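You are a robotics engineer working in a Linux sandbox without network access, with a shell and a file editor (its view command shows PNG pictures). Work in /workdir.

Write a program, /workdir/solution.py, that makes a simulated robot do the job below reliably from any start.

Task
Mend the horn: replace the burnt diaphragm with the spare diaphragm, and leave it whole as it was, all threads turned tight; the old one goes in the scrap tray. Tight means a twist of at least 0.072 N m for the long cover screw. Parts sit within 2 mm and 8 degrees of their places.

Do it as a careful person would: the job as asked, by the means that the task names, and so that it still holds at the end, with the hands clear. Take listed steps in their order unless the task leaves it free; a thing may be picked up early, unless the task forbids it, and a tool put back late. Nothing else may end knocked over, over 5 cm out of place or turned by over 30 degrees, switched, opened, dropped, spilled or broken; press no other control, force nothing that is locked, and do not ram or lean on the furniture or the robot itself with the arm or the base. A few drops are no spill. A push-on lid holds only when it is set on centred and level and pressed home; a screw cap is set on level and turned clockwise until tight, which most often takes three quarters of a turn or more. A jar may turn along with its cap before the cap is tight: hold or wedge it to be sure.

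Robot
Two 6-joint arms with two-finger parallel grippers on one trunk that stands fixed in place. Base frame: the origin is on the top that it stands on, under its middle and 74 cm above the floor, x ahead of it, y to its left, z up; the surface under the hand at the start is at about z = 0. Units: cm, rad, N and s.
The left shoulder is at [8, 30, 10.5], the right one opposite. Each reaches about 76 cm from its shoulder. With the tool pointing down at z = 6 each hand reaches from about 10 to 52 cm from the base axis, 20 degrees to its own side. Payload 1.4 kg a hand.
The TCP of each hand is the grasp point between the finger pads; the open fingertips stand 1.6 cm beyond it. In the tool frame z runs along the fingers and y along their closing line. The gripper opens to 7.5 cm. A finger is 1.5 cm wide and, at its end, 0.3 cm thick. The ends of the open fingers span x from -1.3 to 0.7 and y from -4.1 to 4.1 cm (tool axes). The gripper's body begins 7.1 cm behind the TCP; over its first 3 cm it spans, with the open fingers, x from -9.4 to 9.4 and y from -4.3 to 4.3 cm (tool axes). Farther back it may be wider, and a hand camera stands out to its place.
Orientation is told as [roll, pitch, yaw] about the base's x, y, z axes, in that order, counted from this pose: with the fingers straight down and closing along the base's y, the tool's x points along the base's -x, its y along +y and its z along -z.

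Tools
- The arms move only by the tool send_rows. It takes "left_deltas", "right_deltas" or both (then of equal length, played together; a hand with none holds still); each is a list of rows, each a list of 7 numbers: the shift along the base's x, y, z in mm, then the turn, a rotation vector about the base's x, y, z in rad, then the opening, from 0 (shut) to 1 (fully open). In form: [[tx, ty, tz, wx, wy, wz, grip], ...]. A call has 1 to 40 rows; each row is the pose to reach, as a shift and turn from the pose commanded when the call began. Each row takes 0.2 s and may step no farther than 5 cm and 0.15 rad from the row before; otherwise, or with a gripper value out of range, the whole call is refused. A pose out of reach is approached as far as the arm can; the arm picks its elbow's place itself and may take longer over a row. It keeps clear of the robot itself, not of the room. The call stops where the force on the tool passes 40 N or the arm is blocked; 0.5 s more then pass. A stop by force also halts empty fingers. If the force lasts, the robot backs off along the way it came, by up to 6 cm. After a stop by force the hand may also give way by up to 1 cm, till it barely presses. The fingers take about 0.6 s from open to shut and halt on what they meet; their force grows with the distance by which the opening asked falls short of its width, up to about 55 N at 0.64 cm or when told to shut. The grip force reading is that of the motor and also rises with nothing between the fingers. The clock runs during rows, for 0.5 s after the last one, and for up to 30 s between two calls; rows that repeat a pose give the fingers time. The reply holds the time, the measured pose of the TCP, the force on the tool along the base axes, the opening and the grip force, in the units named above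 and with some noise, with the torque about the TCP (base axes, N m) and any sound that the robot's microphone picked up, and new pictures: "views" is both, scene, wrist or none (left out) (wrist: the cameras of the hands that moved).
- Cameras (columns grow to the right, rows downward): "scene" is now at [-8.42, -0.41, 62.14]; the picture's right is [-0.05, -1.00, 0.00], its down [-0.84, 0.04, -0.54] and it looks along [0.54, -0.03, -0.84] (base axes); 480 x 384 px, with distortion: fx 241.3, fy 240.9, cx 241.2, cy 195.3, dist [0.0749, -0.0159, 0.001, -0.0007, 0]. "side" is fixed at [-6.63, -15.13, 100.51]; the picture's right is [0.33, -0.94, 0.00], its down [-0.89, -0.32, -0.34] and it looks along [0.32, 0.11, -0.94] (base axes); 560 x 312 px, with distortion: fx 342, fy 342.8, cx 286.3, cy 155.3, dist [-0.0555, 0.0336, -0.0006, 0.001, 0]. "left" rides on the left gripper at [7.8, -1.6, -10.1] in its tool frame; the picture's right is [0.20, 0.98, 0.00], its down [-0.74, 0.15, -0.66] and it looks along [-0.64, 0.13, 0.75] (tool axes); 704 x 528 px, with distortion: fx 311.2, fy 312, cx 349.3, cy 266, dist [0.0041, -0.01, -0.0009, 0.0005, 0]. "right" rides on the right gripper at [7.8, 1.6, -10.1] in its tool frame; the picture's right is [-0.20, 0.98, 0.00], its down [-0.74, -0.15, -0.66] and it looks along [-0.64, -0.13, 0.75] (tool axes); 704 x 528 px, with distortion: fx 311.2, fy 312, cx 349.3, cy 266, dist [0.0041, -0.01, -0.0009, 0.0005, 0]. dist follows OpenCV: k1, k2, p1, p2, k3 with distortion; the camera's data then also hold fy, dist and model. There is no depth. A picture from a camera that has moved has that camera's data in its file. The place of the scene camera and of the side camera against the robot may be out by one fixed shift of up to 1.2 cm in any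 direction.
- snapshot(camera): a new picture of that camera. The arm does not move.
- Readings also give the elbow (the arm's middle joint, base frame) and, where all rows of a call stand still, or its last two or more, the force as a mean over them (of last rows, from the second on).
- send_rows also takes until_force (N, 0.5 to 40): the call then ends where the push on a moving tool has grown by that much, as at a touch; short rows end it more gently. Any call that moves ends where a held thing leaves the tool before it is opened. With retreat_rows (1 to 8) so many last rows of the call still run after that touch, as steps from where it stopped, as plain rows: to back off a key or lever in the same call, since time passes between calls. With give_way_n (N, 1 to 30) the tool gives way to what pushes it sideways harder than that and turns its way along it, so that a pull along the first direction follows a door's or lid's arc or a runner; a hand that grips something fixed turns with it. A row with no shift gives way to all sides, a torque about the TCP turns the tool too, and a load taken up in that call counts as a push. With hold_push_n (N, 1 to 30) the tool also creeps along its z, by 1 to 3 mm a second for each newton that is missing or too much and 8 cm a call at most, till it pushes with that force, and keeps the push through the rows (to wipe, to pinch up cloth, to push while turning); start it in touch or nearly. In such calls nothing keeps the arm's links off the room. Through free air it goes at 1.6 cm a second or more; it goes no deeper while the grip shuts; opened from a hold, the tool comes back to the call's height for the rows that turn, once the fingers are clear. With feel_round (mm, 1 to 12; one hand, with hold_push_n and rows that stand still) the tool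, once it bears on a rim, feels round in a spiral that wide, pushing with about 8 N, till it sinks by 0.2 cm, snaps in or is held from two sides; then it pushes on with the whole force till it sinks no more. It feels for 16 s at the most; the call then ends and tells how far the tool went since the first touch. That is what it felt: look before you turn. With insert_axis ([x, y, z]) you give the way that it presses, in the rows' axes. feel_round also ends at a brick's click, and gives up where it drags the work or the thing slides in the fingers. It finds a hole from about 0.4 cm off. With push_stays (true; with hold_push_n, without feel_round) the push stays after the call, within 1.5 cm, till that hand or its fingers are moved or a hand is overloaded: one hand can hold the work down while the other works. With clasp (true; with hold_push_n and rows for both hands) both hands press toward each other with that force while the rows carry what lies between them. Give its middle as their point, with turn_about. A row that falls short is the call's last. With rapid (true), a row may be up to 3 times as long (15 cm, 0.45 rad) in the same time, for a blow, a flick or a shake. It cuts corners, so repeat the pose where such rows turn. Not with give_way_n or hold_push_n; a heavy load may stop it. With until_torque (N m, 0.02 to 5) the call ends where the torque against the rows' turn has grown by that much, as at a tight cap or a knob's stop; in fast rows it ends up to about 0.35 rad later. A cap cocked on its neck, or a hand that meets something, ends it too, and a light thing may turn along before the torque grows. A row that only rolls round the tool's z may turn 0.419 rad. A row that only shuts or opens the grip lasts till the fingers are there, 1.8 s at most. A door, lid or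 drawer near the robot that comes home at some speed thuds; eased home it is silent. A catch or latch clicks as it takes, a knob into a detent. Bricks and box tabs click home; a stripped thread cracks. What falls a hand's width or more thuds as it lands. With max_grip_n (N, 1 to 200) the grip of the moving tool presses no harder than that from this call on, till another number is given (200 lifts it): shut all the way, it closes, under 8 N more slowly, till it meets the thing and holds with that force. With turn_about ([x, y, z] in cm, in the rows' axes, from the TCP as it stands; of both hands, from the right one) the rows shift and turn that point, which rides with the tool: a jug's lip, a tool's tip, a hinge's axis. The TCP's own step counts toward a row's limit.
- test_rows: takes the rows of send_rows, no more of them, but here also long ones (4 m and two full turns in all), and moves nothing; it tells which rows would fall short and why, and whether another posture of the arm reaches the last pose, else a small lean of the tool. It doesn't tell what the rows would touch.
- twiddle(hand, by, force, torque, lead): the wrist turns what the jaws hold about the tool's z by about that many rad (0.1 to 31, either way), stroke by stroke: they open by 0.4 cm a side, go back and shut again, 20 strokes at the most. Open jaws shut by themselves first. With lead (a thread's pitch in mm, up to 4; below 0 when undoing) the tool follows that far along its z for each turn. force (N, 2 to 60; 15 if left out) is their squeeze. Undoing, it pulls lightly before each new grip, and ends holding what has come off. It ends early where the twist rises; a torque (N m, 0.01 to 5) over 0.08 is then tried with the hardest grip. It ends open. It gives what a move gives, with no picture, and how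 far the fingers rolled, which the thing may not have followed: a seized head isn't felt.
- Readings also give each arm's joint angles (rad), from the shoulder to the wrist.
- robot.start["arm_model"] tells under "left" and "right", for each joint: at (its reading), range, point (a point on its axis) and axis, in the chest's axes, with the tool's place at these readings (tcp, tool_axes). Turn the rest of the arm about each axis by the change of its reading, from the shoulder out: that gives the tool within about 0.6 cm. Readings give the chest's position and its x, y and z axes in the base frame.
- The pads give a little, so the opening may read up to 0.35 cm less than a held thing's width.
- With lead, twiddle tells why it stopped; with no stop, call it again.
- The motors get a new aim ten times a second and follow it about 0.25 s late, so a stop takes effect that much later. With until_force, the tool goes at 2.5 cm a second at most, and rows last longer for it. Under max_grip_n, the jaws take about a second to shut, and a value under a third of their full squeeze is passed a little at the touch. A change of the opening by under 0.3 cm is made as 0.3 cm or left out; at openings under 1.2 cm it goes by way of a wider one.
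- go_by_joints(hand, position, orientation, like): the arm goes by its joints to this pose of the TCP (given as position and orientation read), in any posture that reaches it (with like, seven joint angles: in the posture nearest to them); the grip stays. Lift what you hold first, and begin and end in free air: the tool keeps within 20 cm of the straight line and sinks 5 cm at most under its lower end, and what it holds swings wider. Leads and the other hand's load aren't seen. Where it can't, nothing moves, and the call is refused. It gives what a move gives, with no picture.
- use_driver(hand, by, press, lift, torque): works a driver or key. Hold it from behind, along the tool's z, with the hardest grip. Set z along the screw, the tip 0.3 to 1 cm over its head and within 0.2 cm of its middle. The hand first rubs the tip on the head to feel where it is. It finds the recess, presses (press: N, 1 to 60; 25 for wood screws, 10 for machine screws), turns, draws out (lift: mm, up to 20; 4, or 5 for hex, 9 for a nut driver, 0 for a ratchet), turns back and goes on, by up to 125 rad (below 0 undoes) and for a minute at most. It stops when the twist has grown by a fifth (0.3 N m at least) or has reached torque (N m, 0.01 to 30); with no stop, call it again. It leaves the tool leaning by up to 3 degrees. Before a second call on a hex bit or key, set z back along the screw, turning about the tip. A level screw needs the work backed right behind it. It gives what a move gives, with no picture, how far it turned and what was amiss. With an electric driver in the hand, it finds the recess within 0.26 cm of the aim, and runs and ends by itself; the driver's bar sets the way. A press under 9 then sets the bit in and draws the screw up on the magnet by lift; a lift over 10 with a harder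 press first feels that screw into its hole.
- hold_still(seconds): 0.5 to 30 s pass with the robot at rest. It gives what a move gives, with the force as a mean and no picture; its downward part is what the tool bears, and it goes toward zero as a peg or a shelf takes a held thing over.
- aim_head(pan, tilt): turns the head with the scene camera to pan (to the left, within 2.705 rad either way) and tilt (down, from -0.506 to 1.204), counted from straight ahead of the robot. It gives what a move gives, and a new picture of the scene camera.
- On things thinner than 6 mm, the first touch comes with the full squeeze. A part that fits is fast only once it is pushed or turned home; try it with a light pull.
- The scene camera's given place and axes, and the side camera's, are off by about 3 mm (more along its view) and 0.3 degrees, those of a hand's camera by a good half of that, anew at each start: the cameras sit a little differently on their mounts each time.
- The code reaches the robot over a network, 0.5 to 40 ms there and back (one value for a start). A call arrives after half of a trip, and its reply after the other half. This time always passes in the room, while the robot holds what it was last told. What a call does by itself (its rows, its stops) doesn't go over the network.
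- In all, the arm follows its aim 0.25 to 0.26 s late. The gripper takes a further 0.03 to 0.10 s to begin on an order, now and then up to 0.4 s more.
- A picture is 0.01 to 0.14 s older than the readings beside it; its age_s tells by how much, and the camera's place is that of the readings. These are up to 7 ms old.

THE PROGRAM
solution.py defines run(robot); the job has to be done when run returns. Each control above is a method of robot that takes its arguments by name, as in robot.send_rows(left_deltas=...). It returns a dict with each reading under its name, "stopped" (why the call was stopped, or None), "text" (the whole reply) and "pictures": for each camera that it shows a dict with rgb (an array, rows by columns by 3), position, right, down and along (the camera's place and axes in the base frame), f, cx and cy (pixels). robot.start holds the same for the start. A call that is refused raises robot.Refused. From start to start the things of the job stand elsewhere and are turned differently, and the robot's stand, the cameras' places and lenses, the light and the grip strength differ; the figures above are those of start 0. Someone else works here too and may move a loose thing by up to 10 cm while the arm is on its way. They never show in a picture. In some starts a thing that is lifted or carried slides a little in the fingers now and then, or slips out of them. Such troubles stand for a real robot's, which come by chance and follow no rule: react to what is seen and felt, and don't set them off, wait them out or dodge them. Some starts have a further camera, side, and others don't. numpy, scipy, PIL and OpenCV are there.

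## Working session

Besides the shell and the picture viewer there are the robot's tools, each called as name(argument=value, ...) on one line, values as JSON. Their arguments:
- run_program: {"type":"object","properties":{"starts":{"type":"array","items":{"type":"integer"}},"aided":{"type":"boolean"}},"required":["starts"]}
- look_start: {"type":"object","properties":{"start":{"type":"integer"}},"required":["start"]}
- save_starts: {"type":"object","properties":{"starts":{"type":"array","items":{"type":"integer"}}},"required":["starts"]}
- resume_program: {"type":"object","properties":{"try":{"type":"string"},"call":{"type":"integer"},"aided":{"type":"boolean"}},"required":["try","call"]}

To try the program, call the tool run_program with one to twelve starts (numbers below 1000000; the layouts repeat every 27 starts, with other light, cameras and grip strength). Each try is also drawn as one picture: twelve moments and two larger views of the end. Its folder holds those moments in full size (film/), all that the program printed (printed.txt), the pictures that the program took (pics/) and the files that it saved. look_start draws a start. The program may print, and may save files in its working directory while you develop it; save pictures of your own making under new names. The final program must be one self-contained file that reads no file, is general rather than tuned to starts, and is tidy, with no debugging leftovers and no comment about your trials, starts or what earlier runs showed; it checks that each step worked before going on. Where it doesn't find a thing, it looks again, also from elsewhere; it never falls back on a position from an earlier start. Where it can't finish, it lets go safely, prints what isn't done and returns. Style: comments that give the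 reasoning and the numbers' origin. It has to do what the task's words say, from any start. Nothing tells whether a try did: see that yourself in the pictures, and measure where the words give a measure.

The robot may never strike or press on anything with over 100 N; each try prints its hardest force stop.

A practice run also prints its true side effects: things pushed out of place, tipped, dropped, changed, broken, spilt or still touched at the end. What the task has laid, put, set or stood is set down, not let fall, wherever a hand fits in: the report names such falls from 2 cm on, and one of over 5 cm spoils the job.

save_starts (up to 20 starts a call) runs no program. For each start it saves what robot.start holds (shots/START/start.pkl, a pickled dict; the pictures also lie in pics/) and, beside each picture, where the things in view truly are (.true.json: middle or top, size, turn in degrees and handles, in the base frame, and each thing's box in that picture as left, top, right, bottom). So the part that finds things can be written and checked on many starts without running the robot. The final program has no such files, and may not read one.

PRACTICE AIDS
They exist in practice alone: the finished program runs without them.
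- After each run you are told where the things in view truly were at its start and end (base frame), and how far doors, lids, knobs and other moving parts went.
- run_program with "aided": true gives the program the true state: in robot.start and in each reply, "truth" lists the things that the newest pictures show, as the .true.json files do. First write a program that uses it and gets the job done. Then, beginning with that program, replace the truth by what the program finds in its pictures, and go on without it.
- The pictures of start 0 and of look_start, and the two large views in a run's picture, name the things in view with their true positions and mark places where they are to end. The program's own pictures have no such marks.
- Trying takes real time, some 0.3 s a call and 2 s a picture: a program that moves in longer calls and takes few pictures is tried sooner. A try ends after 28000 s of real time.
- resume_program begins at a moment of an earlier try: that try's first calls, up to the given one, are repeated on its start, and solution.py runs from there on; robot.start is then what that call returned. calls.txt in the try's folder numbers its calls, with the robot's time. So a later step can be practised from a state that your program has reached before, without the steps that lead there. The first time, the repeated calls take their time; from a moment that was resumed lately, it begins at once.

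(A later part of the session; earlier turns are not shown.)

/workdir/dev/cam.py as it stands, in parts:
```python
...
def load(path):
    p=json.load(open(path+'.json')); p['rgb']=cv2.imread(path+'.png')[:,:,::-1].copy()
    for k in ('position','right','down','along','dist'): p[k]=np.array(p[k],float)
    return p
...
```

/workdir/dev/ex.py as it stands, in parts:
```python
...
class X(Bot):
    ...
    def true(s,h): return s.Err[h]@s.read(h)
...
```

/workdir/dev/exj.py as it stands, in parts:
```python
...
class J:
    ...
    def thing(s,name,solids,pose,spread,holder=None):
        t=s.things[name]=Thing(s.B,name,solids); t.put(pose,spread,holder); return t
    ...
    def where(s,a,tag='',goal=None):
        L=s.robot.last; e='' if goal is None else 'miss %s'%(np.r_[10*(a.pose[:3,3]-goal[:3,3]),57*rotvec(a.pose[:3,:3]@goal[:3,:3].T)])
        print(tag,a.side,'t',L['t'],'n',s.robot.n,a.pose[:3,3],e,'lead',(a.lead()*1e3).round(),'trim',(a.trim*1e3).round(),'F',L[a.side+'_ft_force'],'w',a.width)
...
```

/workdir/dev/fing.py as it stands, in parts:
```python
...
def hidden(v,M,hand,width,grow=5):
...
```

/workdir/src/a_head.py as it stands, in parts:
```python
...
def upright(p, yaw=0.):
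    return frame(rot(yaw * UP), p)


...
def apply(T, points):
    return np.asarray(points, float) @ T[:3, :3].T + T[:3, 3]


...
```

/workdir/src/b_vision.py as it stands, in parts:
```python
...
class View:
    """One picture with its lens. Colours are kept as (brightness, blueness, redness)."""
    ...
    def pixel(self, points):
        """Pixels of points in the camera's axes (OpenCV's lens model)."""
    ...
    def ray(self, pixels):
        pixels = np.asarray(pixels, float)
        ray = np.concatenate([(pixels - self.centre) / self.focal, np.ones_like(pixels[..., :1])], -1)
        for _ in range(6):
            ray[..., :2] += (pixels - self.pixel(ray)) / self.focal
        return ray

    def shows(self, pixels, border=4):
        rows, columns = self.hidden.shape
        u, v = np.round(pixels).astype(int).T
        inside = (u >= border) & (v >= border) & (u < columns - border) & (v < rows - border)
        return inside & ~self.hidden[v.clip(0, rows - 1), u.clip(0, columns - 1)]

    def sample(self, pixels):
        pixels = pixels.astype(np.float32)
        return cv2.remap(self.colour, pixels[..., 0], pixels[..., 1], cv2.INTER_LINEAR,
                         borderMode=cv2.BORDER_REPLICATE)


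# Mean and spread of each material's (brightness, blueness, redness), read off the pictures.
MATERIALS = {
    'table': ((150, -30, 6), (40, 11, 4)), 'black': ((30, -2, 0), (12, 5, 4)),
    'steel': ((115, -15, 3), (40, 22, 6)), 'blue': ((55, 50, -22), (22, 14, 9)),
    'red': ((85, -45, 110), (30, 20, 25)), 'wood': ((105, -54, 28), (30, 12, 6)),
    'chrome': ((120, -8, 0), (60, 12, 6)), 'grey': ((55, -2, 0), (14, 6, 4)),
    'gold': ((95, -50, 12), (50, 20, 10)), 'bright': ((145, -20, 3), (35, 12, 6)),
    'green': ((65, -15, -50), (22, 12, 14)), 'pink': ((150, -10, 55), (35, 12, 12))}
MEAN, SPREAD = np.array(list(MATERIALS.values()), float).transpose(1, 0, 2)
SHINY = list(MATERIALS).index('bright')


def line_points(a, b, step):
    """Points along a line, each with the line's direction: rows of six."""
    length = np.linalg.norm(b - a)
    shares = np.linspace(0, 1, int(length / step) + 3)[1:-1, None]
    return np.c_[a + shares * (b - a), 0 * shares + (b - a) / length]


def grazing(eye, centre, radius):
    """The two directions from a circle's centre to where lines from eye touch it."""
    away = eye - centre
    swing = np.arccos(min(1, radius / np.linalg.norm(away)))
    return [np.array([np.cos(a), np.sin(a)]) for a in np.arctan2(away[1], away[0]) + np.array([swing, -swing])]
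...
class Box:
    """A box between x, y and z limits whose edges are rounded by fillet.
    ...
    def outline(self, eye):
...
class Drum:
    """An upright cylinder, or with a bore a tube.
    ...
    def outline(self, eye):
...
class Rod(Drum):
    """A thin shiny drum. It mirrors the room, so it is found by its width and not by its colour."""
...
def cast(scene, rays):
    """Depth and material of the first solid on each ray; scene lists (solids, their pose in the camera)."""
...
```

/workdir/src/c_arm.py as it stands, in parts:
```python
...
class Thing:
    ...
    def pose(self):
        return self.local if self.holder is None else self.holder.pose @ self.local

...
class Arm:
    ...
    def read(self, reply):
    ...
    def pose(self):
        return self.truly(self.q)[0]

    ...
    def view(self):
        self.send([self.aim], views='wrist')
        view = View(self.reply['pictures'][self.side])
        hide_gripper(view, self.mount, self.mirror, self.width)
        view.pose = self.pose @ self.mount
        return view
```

View /workdir/v/a.png

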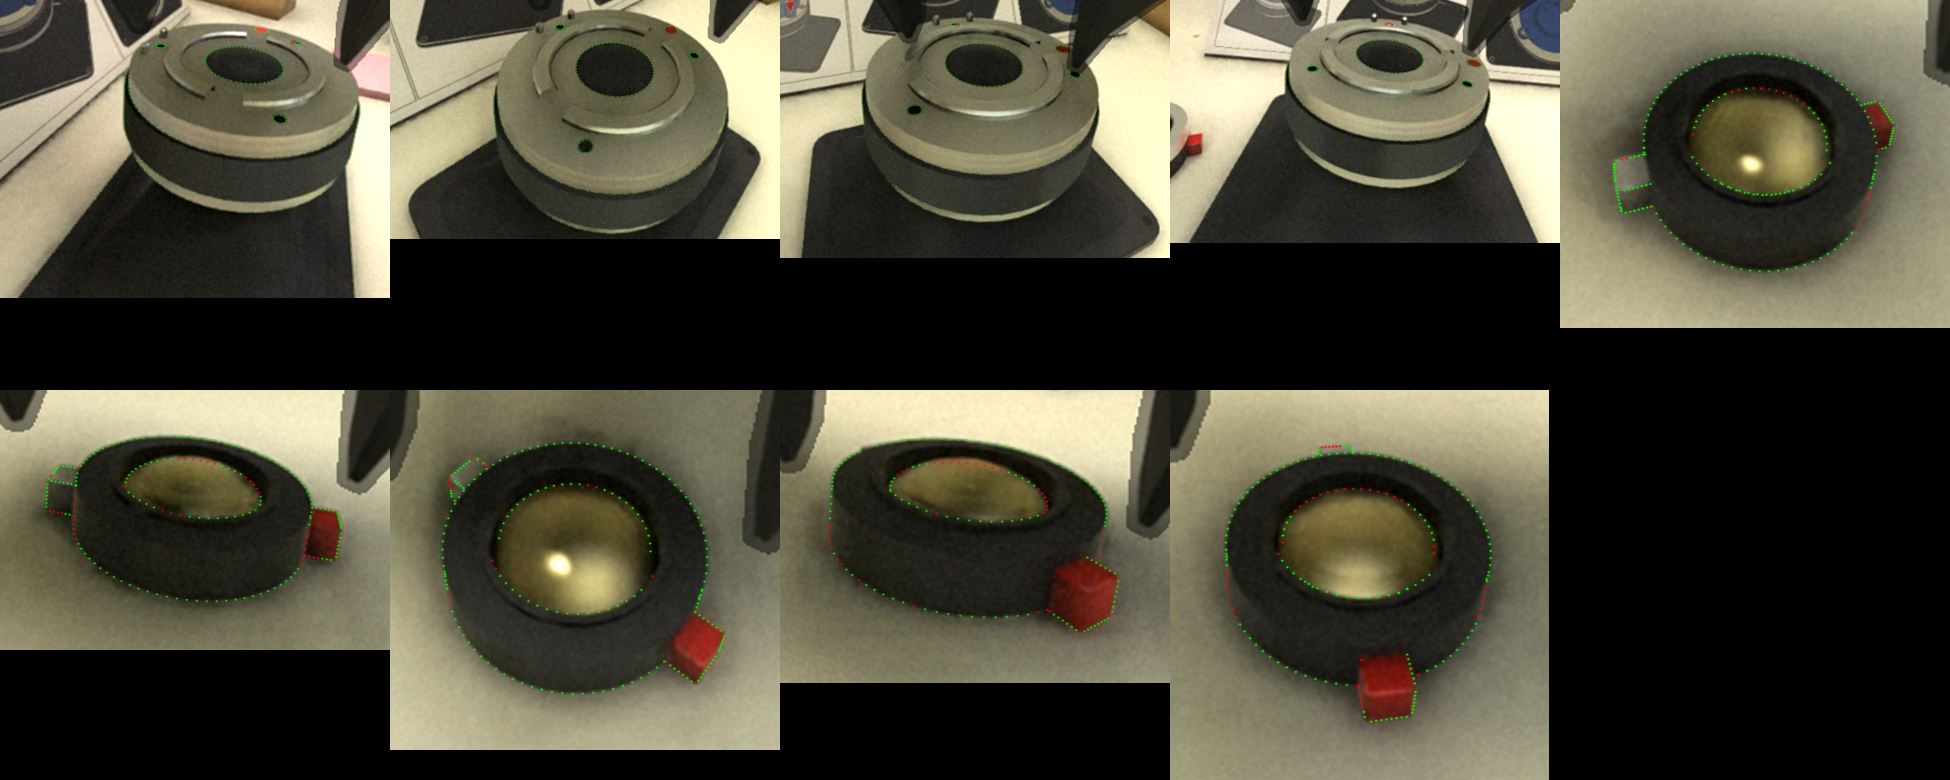

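```bash
cd /workdir; cat > dev/t19.py <<'E'
import pickle,json,glob,numpy as np
for s in range(40):
    st=pickle.load(open(f'shots/{s}/start.pkl','rb')); T={}
    for f in glob.glob(f'shots/{s}/pics/*.true.json'):
        for t in json.load(open(f))['things']: T[t['name']]=t
    g=lambda n:(T[n]['centre'][:2],T[n]['yaw']) if n in T else None
    print(s,st['left_position'],st['right_position'],st['right_orientation'],'drv',g('electric cross screwdriver'),'blk',g('tool block'),list(st['pictures']),st['head pan, tilt'])
E
python3 dev/t19.py
```

```text
0 [39.7, 29.49, 11.27] [39.9, -29.5, 11.82] [0.009, 0.024, 0.0] drv ([43.6, -43.1], -13.0) blk ([47.6, -44.2], -13.0) ['scene', 'right', 'left', 'side'] [-0.054, 1.002]
1 [39.12, 29.42, 11.14] [39.85, -29.62, 11.91] [0.005, 0.024, -0.004] drv ([36.2, -36.3], -37.0) blk ([39.5, -38.9], -37.0) ['scene', 'right', 'left', 'side'] [-0.024, 0.887]
2 [39.68, 29.51, 11.25] [39.73, -29.52, 11.87] [0.009, 0.031, 0.0] drv ([41.5, -44.6], -13.0) blk ([45.5, -45.6], -13.0) ['scene', 'right', 'left', 'side'] [-0.096, 0.93]
3 [39.42, 29.44, 11.33] [39.76, -29.46, 11.87] [0.009, 0.031, 0.0] drv ([35.5, -44.8], 4.0) blk ([39.7, -44.6], 4.0) ['scene', 'right', 'left', 'side'] [-0.281, 0.843]
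4 [39.75, 29.48, 11.02] [38.8, -22.03, 11.94] [0.004, 0.026, 0.003] drv ([33.9, -44.6], -4.0) blk ([38.0, -44.9], -4.0) ['scene', 'right', 'left', 'side'] [-0.113, 1.026]
5 [39.62, 29.5, 11.23] [39.69, -29.48, 11.86] [0.008, 0.035, -0.002] drv ([32.9, -41.1], 13.0) blk ([37.0, -40.3], 13.0) ['scene', 'right', 'left', 'side'] [-0.094, 0.766]
6 [39.32, 29.55, 11.42] [38.63, -22.17, 11.9] [0.002, 0.04, 0.004] drv ([42.8, -36.5], 26.0) blk ([46.6, -34.8], 26.0) ['scene', 'right', 'left', 'side'] [0.26, 0.951]
7 [39.49, 29.46, 11.29] [39.72, -29.48, 11.86] [0.009, 0.031, -0.003] drv ([44.3, -40.4], 1.0) blk ([48.5, -40.5], 1.0) ['scene', 'right', 'left', 'side'] [0.213, 0.892]
8 [39.6, 29.49, 11.32] [38.79, -22.07, 11.91] [0.002, 0.031, 0.002] drv ([38.1, -38.2], -3.0) blk ([42.2, -38.6], -3.0) ['scene', 'right', 'left', 'side'] [-0.031, 1.052]
9 [39.84, 29.53, 11.62] [39.55, -29.46, 12.04] [0.009, 0.035, 0.0] drv None blk ([29.2, -44.6], -29.0) ['scene', 'right', 'left', 'side'] [0.042, 0.965]
10 [39.89, 29.49, 11.17] [38.74, -22.17, 11.82] [0.002, 0.033, 0.002] drv ([37.6, -39.7], 15.0) blk ([41.7, -38.7], 15.0) ['scene', 'right', 'left', 'side'] [-0.258, 0.915]
11 [39.66, 29.47, 11.81] [29.25, -37.42, 12.41] [0.014, 0.019, -0.002] drv ([40.6, -24.3], -12.0) blk ([44.6, -25.3], -12.0) ['scene', 'right', 'left', 'side'] [0.473, 0.932]
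12 [39.69, 29.5, 11.76] [29.26, -37.71, 12.54] [-0.005, 0.007, 0.008] drv ([37.8, -27.7], -17.0) blk ([41.6, -29.2], -19.0) ['scene', 'right', 'left', 'side'] [0.469, 0.906]
13 [39.71, 29.53, 11.64] [29.3, -37.47, 12.27] [0.013, 0.018, -0.002] drv ([37.3, -20.7], -31.0) blk ([40.8, -22.9], -31.0) ['scene', 'right', 'left', 'side'] [0.511, 0.771]
14 [39.71, 29.46, 11.3] [38.75, -22.13, 11.89] [0.002, 0.035, -0.002] drv ([38.7, -37.1], -24.0) blk ([42.4, -38.9], -24.0) ['scene', 'right', 'left', 'side'] [-0.147, 1.136]
15 [39.6, 29.48, 11.17] [38.79, -22.01, 11.76] [0.002, 0.035, -0.012] drv ([31.9, -34.9], 12.0) blk ([35.8, -34.2], 7.0) ['scene', 'right', 'left', 'side'] [0.047, 0.942]
16 [39.72, 29.45, 10.36] [39.69, -29.48, 11.81] [0.01, 0.035, 0.01] drv ([36.7, -47.0], 10.0) blk ([40.8, -46.4], 10.0) ['scene', 'right', 'left', 'side'] [-0.173, 0.771]
17 [39.58, 29.51, 11.31] [39.48, -29.47, 11.98] [0.01, 0.04, -0.002] drv ([34.3, -46.9], 18.0) blk ([38.3, -45.7], 18.0) ['scene', 'right', 'left', 'side'] [-0.175, 1.15]
18 [39.83, 29.41, 11.18] [38.63, -22.14, 11.89] [0.0, 0.04, 0.002] drv ([39.5, -38.0], -22.0) blk ([43.3, -39.7], -22.0) ['scene', 'right', 'left', 'side'] [0.075, 1.042]
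19 [39.66, 29.48, 11.35] [39.52, -29.45, 12.0] [0.011, 0.04, 0.0] drv ([39.5, -47.3], 13.0) blk ([43.5, -46.5], 13.0) ['scene', 'right', 'left', 'side'] [-0.012, 1.0]
20 [39.65, 29.45, 11.37] [39.76, -29.51, 12.02] [0.007, 0.023, 0.007] drv ([32.6, -42.0], -29.0) blk ([36.2, -44.1], -29.0) ['scene', 'right', 'left', 'side'] [-0.024, 1.007]
21 [39.68, 29.48, 11.93] [38.8, -22.1, 12.58] [0.005, 0.01, 0.0] drv ([41.6, -33.4], -20.0) blk ([45.4, -34.9], -20.0) ['scene', 'right', 'left', 'side'] [-0.093, 0.942]
22 [39.83, 29.45, 11.33] [39.73, -29.46, 11.84] [0.007, 0.033, -0.002] drv ([36.8, -43.2], -21.0) blk ([40.6, -44.8], -21.0) ['scene', 'right', 'left', 'side'] [-0.178, 0.7]
23 [39.56, 29.54, 11.24] [39.65, -29.51, 11.9] [0.009, 0.037, -0.003] drv ([33.8, -39.7], -20.0) blk ([37.6, -41.2], -20.0) ['scene', 'right', 'left', 'side'] [0.058, 0.932]
24 [39.8, 29.51, 11.31] [39.6, -29.43, 11.92] [0.011, 0.036, 0.0] drv ([31.9, -47.9], -9.0) blk ([36.0, -48.7], -9.0) ['scene', 'right', 'left', 'side'] [-0.267, 1.136]
25 [39.61, 29.53, 11.2] [39.66, -29.49, 11.85] [0.01, 0.035, -0.003] drv ([37.4, -48.1], 24.0) blk ([41.3, -46.5], 24.0) ['scene', 'right', 'left', 'side'] [-0.112, 0.902]
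26 [39.6, 29.47, 11.28] [39.85, -29.41, 11.86] [0.009, 0.026, 0.002] drv ([32.7, -40.0], 2.0) blk ([36.8, -40.0], 2.0) ['scene', 'right', 'left', 'side'] [-0.023, 1.028]
27 [39.66, 29.47, 11.28] [39.89, -29.47, 11.85] [0.009, 0.024, 0.0] drv ([43.6, -43.1], -13.0) blk ([47.6, -44.2], -13.0) ['scene', 'right', 'left', 'side'] [0.332, 1.141]
28 [39.15, 29.43, 10.94] [39.85, -29.79, 11.85] [-0.007, 0.025, -0.004] drv ([36.2, -36.3], -37.0) blk ([39.5, -38.9], -37.0) ['scene', 'right', 'left', 'side'] [0.133, 0.916]
29 [39.68, 29.49, 11.25] [39.77, -29.52, 11.86] [0.009, 0.031, 0.0] drv ([41.5, -44.6], -13.0) blk ([45.5, -45.6], -13.0) ['scene', 'right', 'left', 'side'] [-0.302, 0.874]
30 [39.4, 29.47, 11.33] [39.75, -29.46, 11.86] [0.009, 0.031, 0.0] drv ([35.5, -44.8], 4.0) blk ([39.7, -44.6], 4.0) ['scene', 'right', 'left', 'side'] [-0.096, 0.764]
31 [39.77, 29.48, 11.05] [38.79, -22.03, 11.99] [0.003, 0.026, 0.003] drv ([33.9, -44.6], -4.0) blk ([38.0, -44.9], -4.0) ['scene', 'right', 'left', 'side'] [-0.185, 1.108]
32 [39.63, 29.49, 11.22] [39.66, -29.47, 11.86] [0.009, 0.035, -0.003] drv ([32.9, -41.1], 13.0) blk ([37.0, -40.3], 13.0) ['scene', 'right', 'left', 'side'] [0.028, 0.799]
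33 [39.33, 29.54, 11.41] [38.62, -22.17, 11.9] [0.0, 0.04, 0.003] drv ([42.8, -36.5], 26.0) blk ([46.6, -34.8], 26.0) ['scene', 'right', 'left', 'side'] [-0.089, 1.028]
34 [39.5, 29.47, 11.3] [39.72, -29.49, 11.85] [0.01, 0.032, -0.004] drv ([44.3, -40.4], 1.0) blk ([48.5, -40.5], 1.0) ['scene', 'right', 'left', 'side'] [0.241, 0.955]
35 [39.63, 29.5, 11.33] [38.79, -22.07, 11.89] [0.002, 0.032, 0.002] drv ([38.1, -38.2], -3.0) blk ([42.2, -38.6], -3.0) ['scene', 'right', 'left', 'side'] [0.042, 1.016]
36 [39.81, 29.53, 11.37] [39.56, -29.46, 12.02] [0.009, 0.035, 0.0] drv ([25.7, -42.5], -29.0) blk ([29.2, -44.6], -29.0) ['scene', 'right', 'left', 'side'] [-0.051, 0.843]
37 [39.87, 29.51, 11.19] [38.77, -22.16, 11.85] [0.002, 0.033, 0.002] drv ([37.6, -39.7], 15.0) blk ([41.7, -38.7], 15.0) ['scene', 'right', 'left', 'side'] [-0.159, 0.908]
38 [39.69, 29.48, 11.8] [29.24, -37.43, 12.36] [0.014, 0.019, -0.002] drv ([40.6, -24.3], -12.0) blk ([44.6, -25.3], -12.0) ['scene', 'right', 'left', 'side'] [0.206, 1.077]
39 [39.69, 29.52, 11.87] [29.45, -37.79, 12.6] [0.005, 0.0, 0.0] drv ([37.8, -27.7], -16.0) blk ([41.6, -29.2], -19.0) ['scene', 'right', 'left', 'side'] [0.429, 1.145]
```

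```bash
cd /workdir; cat > src/d_models.py <<'E'


# ---------------------------------------------------------------- models
# Sizes were measured from pictures taken all round each thing.

# The horn: origin on the table under its axis, x toward the far screw, red dot toward -y.
PLATE = 7.8
BOLTS = [4.1 * np.array([np.cos(a), np.sin(a)]) for a in np.radians([0, 120, -120])]
HORN = [Box('black', 6, 8, (0, .4), trim=1, step=.5),
        Drum('black', 4.8, (0, 1.6), edges=''), Drum('black', 3., (0, 4.8), edges=''),
        Drum('steel', 5., (4.8, 5.4)), Drum('black', 5.2, (5.4, 7)), Drum('steel', 5., (7, PLATE)),
        Drum('red', .36, (PLATE, PLATE + .01), (0, -4.46), edges='t', step=.15),
        Drum('black', 1.76, (PLATE, PLATE + .01), edges='t'),
        *[Drum('black', .23, (PLATE, PLATE + .01), at, edges='t') for at in BOLTS]]

# The horn's parts, each with its origin in the middle of its underside.
COVER = [Drum('blue', 3.91, (0, 2.41)), Drum('blue', 1.9, (2.2, 3.95)),
         *[Drum('blue', .7, (0, 2.5), at) for at in BOLTS],
         *[Drum('chrome', .42, (2.5, 2.82), at, edges='') for at in BOLTS]]
RING = [Drum('bright', 2.8, (-.03, .87), bore=2.08, edges='tbsij', step=.2)]
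FRAME = [Drum('black', 2.8, (.03, 1.17), bore=1.83, step=.2), Drum('black', 2., (1, 1.33), bore=1.83, edges='i'),
         Box('red', .43, (-3.5, -2.6), (.03, .84), step=.12), Box('bright', .43, (2.6, 3.5), (.03, .84), step=.12)]
SPARE = [*FRAME, Drum('gold', 1.63, (0, 1.04), edges='')]
BURNT = [*FRAME, Drum('black', 1.83, (0, 1.04), edges='')]

# The driver: origin at its tip, z up the shaft, the way bar's green end toward +y.
BAR = 10.25
DRIVER = [Box('green', 2.09, 2.09, (11.22, 22), fillet=.6), Box('black', 2.11, 1.3, (12.66, 19.09), step=.2),
          Drum('black', 1.43, (9.6, 11.22), edges='s', step=.15), Drum('black', 1., (8.6, 9.6), edges=''),
          Box('green', .4, (0, 3), (BAR - .5, BAR + .5), step=0), Box('red', .4, (-3, 0), (BAR - .5, BAR + .5), step=0),
          Rod(.3, (2.3, 8.6)), Rod(.27, (.5, 2.3))]

# The other things, each with its origin on the table under its middle. The tool block lies along x
# and has the plain screwdriver in its far hole; STAND is the place of the driver's tip in it.
STAND = np.array([-4.15, 0, .6])
BLOCK = [Box('wood', 9.5, 3.5, (0, 7), step=.5), Drum('chrome', .3, (7, 10), (4.15, 0), edges=''),
         Drum('yellow', 1.5, (10, 19.6), (4.15, 0), edges='')]
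TRAY = [Box('red', 6.2, 6.2, (0, .4), step=0),
        *[Box('red', x, y, (0, 3), trim=.5, step=.5) for wall in ((-6.5, -6.2), (6.2, 6.5))
          for x, y in ((wall, 6.5), (6.5, wall))]]
SCREW_BLOCK = [Box('wood', 2, 4.8, (0, 2.6))]
PAD = [Box('pink', 4, 4, (0, .8))]
BOTTLE = [Drum('bright', 1.7, (0, 6), edges='s'), Drum('blue', .95, (6.4, 8.2))]

# How each thing is first picked out: the colour of a patch on it, the patch's middle in the thing's
# axes, its area in cm2, the turns worth trying in degrees, and what is on the thing at the start.
SIGNS = {
    'horn': ('blue', (0, 0, 10), (20, 90), (-30, 0, 30),
             [Drum('blue', 3.91, (PLATE, PLATE + 2.41)), Drum('blue', 1.9, (10, PLATE + 3.95))]),
    'tool block': ('green', STAND + 16.5 * UP, (8, 90), (-60, -40, -20, 0, 20, 40, 60),
                   [Box('green', (-6.24, -2.06), 2.09, (11.8, 22.6), fillet=.6),
                    Box('black', (-6.26, -2.04), 1.3, (13.26, 19.69))]),
    'scrap tray': ('red', (0, 0, 1.5), (50, 260), (-30, 0, 30), []),
    'screw block': ('wood', (0, 0, 1.5), (20, 80), (-60, -30, 0, 30, 60, 90), []),
    'pad': ('pink', (0, 0, .6), (20, 90), (-30, 0, 30), []),
    'bottle': ('blue', (0, 0, 7.5), (1.5, 9), (0,), []),
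    'cover': ('blue', (0, 0, 2), (20, 90), (-40, 0, 40), []),
    'spare diaphragm': ('hole', (0, 0, 1.2), (2, 14), range(0, 360, 45), []),
    'burnt diaphragm': ('black', (0, 0, .8), (12, 40), range(0, 360, 45), [])}
E
python3 - <<'E'
s=open('/workdir/src/b_vision.py').read()
s=s.replace("'grey': ((55, -2, 0), (14, 6, 4)),","'yellow': ((140, -140, 45), (30, 25, 15)),")
open('/workdir/src/b_vision.py','w').write(s)
E
cat > dev/t20.py <<'E'
from exj import *
NM={'speaker horn':HORN+SIGNS['horn'][4],'tool block':BLOCK+SIGNS['tool block'][4],'scrap tray':TRAY,'screw block':SCREW_BLOCK,'pink packing pad':PAD,'spirit bottle':BOTTLE,'spare diaphragm':SPARE}
def true_poses(s):
    T={}
    for f in glob.glob(f'shots/{s}/pics/*.true.json')+glob.glob(f'shots/{(s+27)%54}/pics/*.true.json'):
        for t in json.load(open(f))['things']:
            if t['name'] in NM and (t['name'] not in T): T[t['name']]=upright([*t['centre'][:2],t['foot_top_z'][0]],np.radians(t['yaw']+(0 if t['name']=='tool block' else 90)))
    return T
if __name__=='__main__':
  acc={}
  for s in range(40):
    st=pickle.load(open(f'shots/{s}/start.pkl','rb')); T=true_poses(s)
    for cam in ('scene','side'):
        v=View(st['pictures'][cam]); h,w=v.hidden.shape; px=np.stack(np.meshgrid(np.arange(w),np.arange(h)),-1).reshape(-1,2); R=v.ray(px)
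        seen={t['name'] for t in json.load(open(f'shots/{s}/pics/000_{cam}.true.json'))['things']}
        for n in T:
            if n not in seen: continue
            C=inv(v.pose)@T[n]; c=v.pixel(C[:3,3][None])[0]; sel=np.linalg.norm(px-c,axis=1)<90
            d,m=cast([(NM[n],C)],R[sel]); M=np.zeros(h*w,np.uint8); M[sel]=m; M=M.reshape(h,w)
            for k in set(m)-{0}:
                mk=cv2.erode((M==k).astype(np.uint8),np.ones((3,3)))>0
                if mk.sum()>4: acc.setdefault((list(MATERIALS)[k],n),[]).append(np.median(v.colour[mk],0))
        P=apply(inv(v.pose),[[20,10,0],[15,-5,0],[25,15,0]]); acc.setdefault(('table',''),[]).append(np.median(v.sample(v.pixel(P)[None])[0],0))
  for k,a in sorted(acc.items()):
    a=np.array(a); print(k,len(a),np.median(a,0).round(),'p15',np.percentile(a,15,0).round(),'p85',np.percentile(a,85,0).round())
E
python3 dev/t20.py
```

```text
('black', 'spare diaphragm') 80 [ 71. -14.   4.] p15 [ 51. -20.   2.] p85 [89. -9.  6.]
('black', 'speaker horn') 80 [38. -4.  1.] p15 [32. -6.  1.] p85 [43. -3.  2.]
('black', 'tool block') 70 [50. -8.  1.] p15 [ 23. -18.  -2.] p85 [149.  -4.   2.]
('blue', 'speaker horn') 80 [ 83.  39. -16.] p15 [ 70.  36. -18.] p85 [ 96.  45. -13.]
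('blue', 'spirit bottle') 72 [108.  -8.   0.] p15 [ 59. -25.  -9.] p85 [166.  32.   4.]
('bright', 'spirit bottle') 72 [137. -23.   4.] p15 [106. -26.   2.] p85 [171. -17.   6.]
('gold', 'spare diaphragm') 80 [ 92. -35.   9.] p15 [ 74. -42.   7.] p85 [112. -31.  10.]
('green', 'tool block') 80 [ 65. -13.  -1.] p15 [ 48. -19. -41.] p85 [89. -8.  2.]
('pink', 'pink packing pad') 80 [145. -30.  46.] p15 [113. -34.  32.] p85 [163. -25.  51.]
('red', 'scrap tray') 80 [ 83. -54.  87.] p15 [ 64. -60.  74.] p85 [ 92. -45.  96.]
('steel', 'speaker horn') 80 [107. -12.   2.] p15 [ 55. -18.   0.] p85 [190.  -8.   4.]
('table', '') 80 [174. -36.   8.] p15 [156. -40.   6.] p85 [191. -30.  12.]
('wood', 'screw block') 80 [150. -63.  31.] p15 [132. -68.  28.] p85 [164. -57.  34.]
('wood', 'tool block') 80 [ 88. -34.  16.] p15 [ 70. -48.   3.] p85 [147. -12.  25.]
('yellow', 'tool block') 80 [ 89. -59.  20.] p15 [ 58. -84.   2.] p85 [112.  -9.  31.]
```

```bash
cd /workdir; python3 - <<'E'
s=open('/workdir/src/b_vision.py').read()
a=s.index("MATERIALS = {"); b=s.index("def line_points")
s=s[:a]+'''MATERIALS = {
    'table': ((150, -30, 6), (40, 11, 4)), 'black': ((30, -2, 0), (12, 5, 4)),
    'steel': ((115, -15, 3), (40, 22, 6)), 'chrome': ((120, -8, 0), (60, 12, 6)),
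    'bright': ((145, -20, 3), (35, 12, 6)), 'gold': ((95, -45, 10), (50, 20, 10)),
    'blue': ((62, 46, -20), (22, 14, 9)), 'red': ((85, -50, 100), (30, 20, 25)),
    'wood': ((115, -56, 28), (30, 12, 6)), 'yellow': ((130, -125, 40), (30, 25, 15)),
    'green': ((65, -15, -46), (22, 12, 14)), 'pink': ((155, -26, 50), (35, 12, 12))}
MEAN, SPREAD = np.array(list(MATERIALS.values()), float).transpose(1, 0, 2)
BLACK, SHINY = (list(MATERIALS).index(name) for name in ('black', 'bright'))
COLOURED = [BLACK, *range(list(MATERIALS).index('blue'), len(MATERIALS))]


def labels(view):
    """The material that each pixel looks most like. Shade changes the brightness but hardly the hue."""
    hue, hues = (colour[..., 1:] / (colour[..., :1] + 15) * [1, 1.5] for colour in (view.colour, MEAN))
    label = ((hue[:, :, None] - hues) ** 2).sum(3).argmin(2)
    plain = label < COLOURED[1]
    label[plain] = np.where(view.colour[plain, 0] < 68, BLACK, 0)
    return label


'''+s[b:]
s+='''

def patches(view, label, colour, height, areas):
    """The places, at that height, of the patches of that colour and size; a hole is a gap in black."""
    mask = label != BLACK if colour == 'hole' else label == list(MATERIALS).index(colour)
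    _, _, stats, centres = cv2.connectedComponentsWithStats((mask & ~view.hidden).astype(np.uint8), connectivity=4)
    rays = view.ray(centres[1:].clip(0, 1e4)) @ view.pose[:3, :3].T
    depths = (height - view.pose[2, 3]) / np.minimum(rays[:, 2], -1e-3)
    sizes = stats[1:, cv2.CC_STAT_AREA] * depths ** 2 / view.focal.prod()
    return (view.pose[:3, 3] + rays * depths[:, None])[(depths > 0) & (sizes > areas[0]) & (sizes < areas[1])]


def agreement(view, label, solids, T):
    """How much of a model has its colours in the picture, each colour counting alike."""
    corners = view.pixel(apply(T, np.vstack([s.outline(inv(T)[:3, 3])[:, :3] for s in solids])))
    pixels = np.stack(np.meshgrid(*np.linspace(corners.min(0), corners.max(0), 40).T), -1).reshape(-1, 2)
    pixels = pixels[view.shows(pixels)]
    material = cast([(solids, T)], view.ray(pixels))[1]
    found = label[tuple(pixels.round().astype(int).T[::-1])]
    shares = [np.mean(found[material == k] == k) for k in COLOURED if (material == k).sum() > 5]
    return np.mean(shares) if shares else 1.
'''
open('/workdir/src/b_vision.py','w').write(s)
E
cat > dev/t21.py <<'E'
from t20 import *
PAL=np.clip(np.array([[m[0]+m[1]*.8, m[0]-.2*m[1]-.4*m[2], m[0]-.2*m[1]+.6*m[2]] for m in MEAN])*1.3,0,255).astype(np.uint8)
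ims=[]
for s in (0,3,7,9,10,11,12,13,17,21,22,33):
    st=pickle.load(open(f'shots/{s}/start.pkl','rb')); v=View(st['pictures']['scene']); ims.append(PAL[labels(v)])
cv2.imwrite('v/a.png',np.vstack([np.hstack(ims[k:k+4]) for k in (0,4,8)]))
E
python3 dev/t21.py
```

```text
(no output)
```

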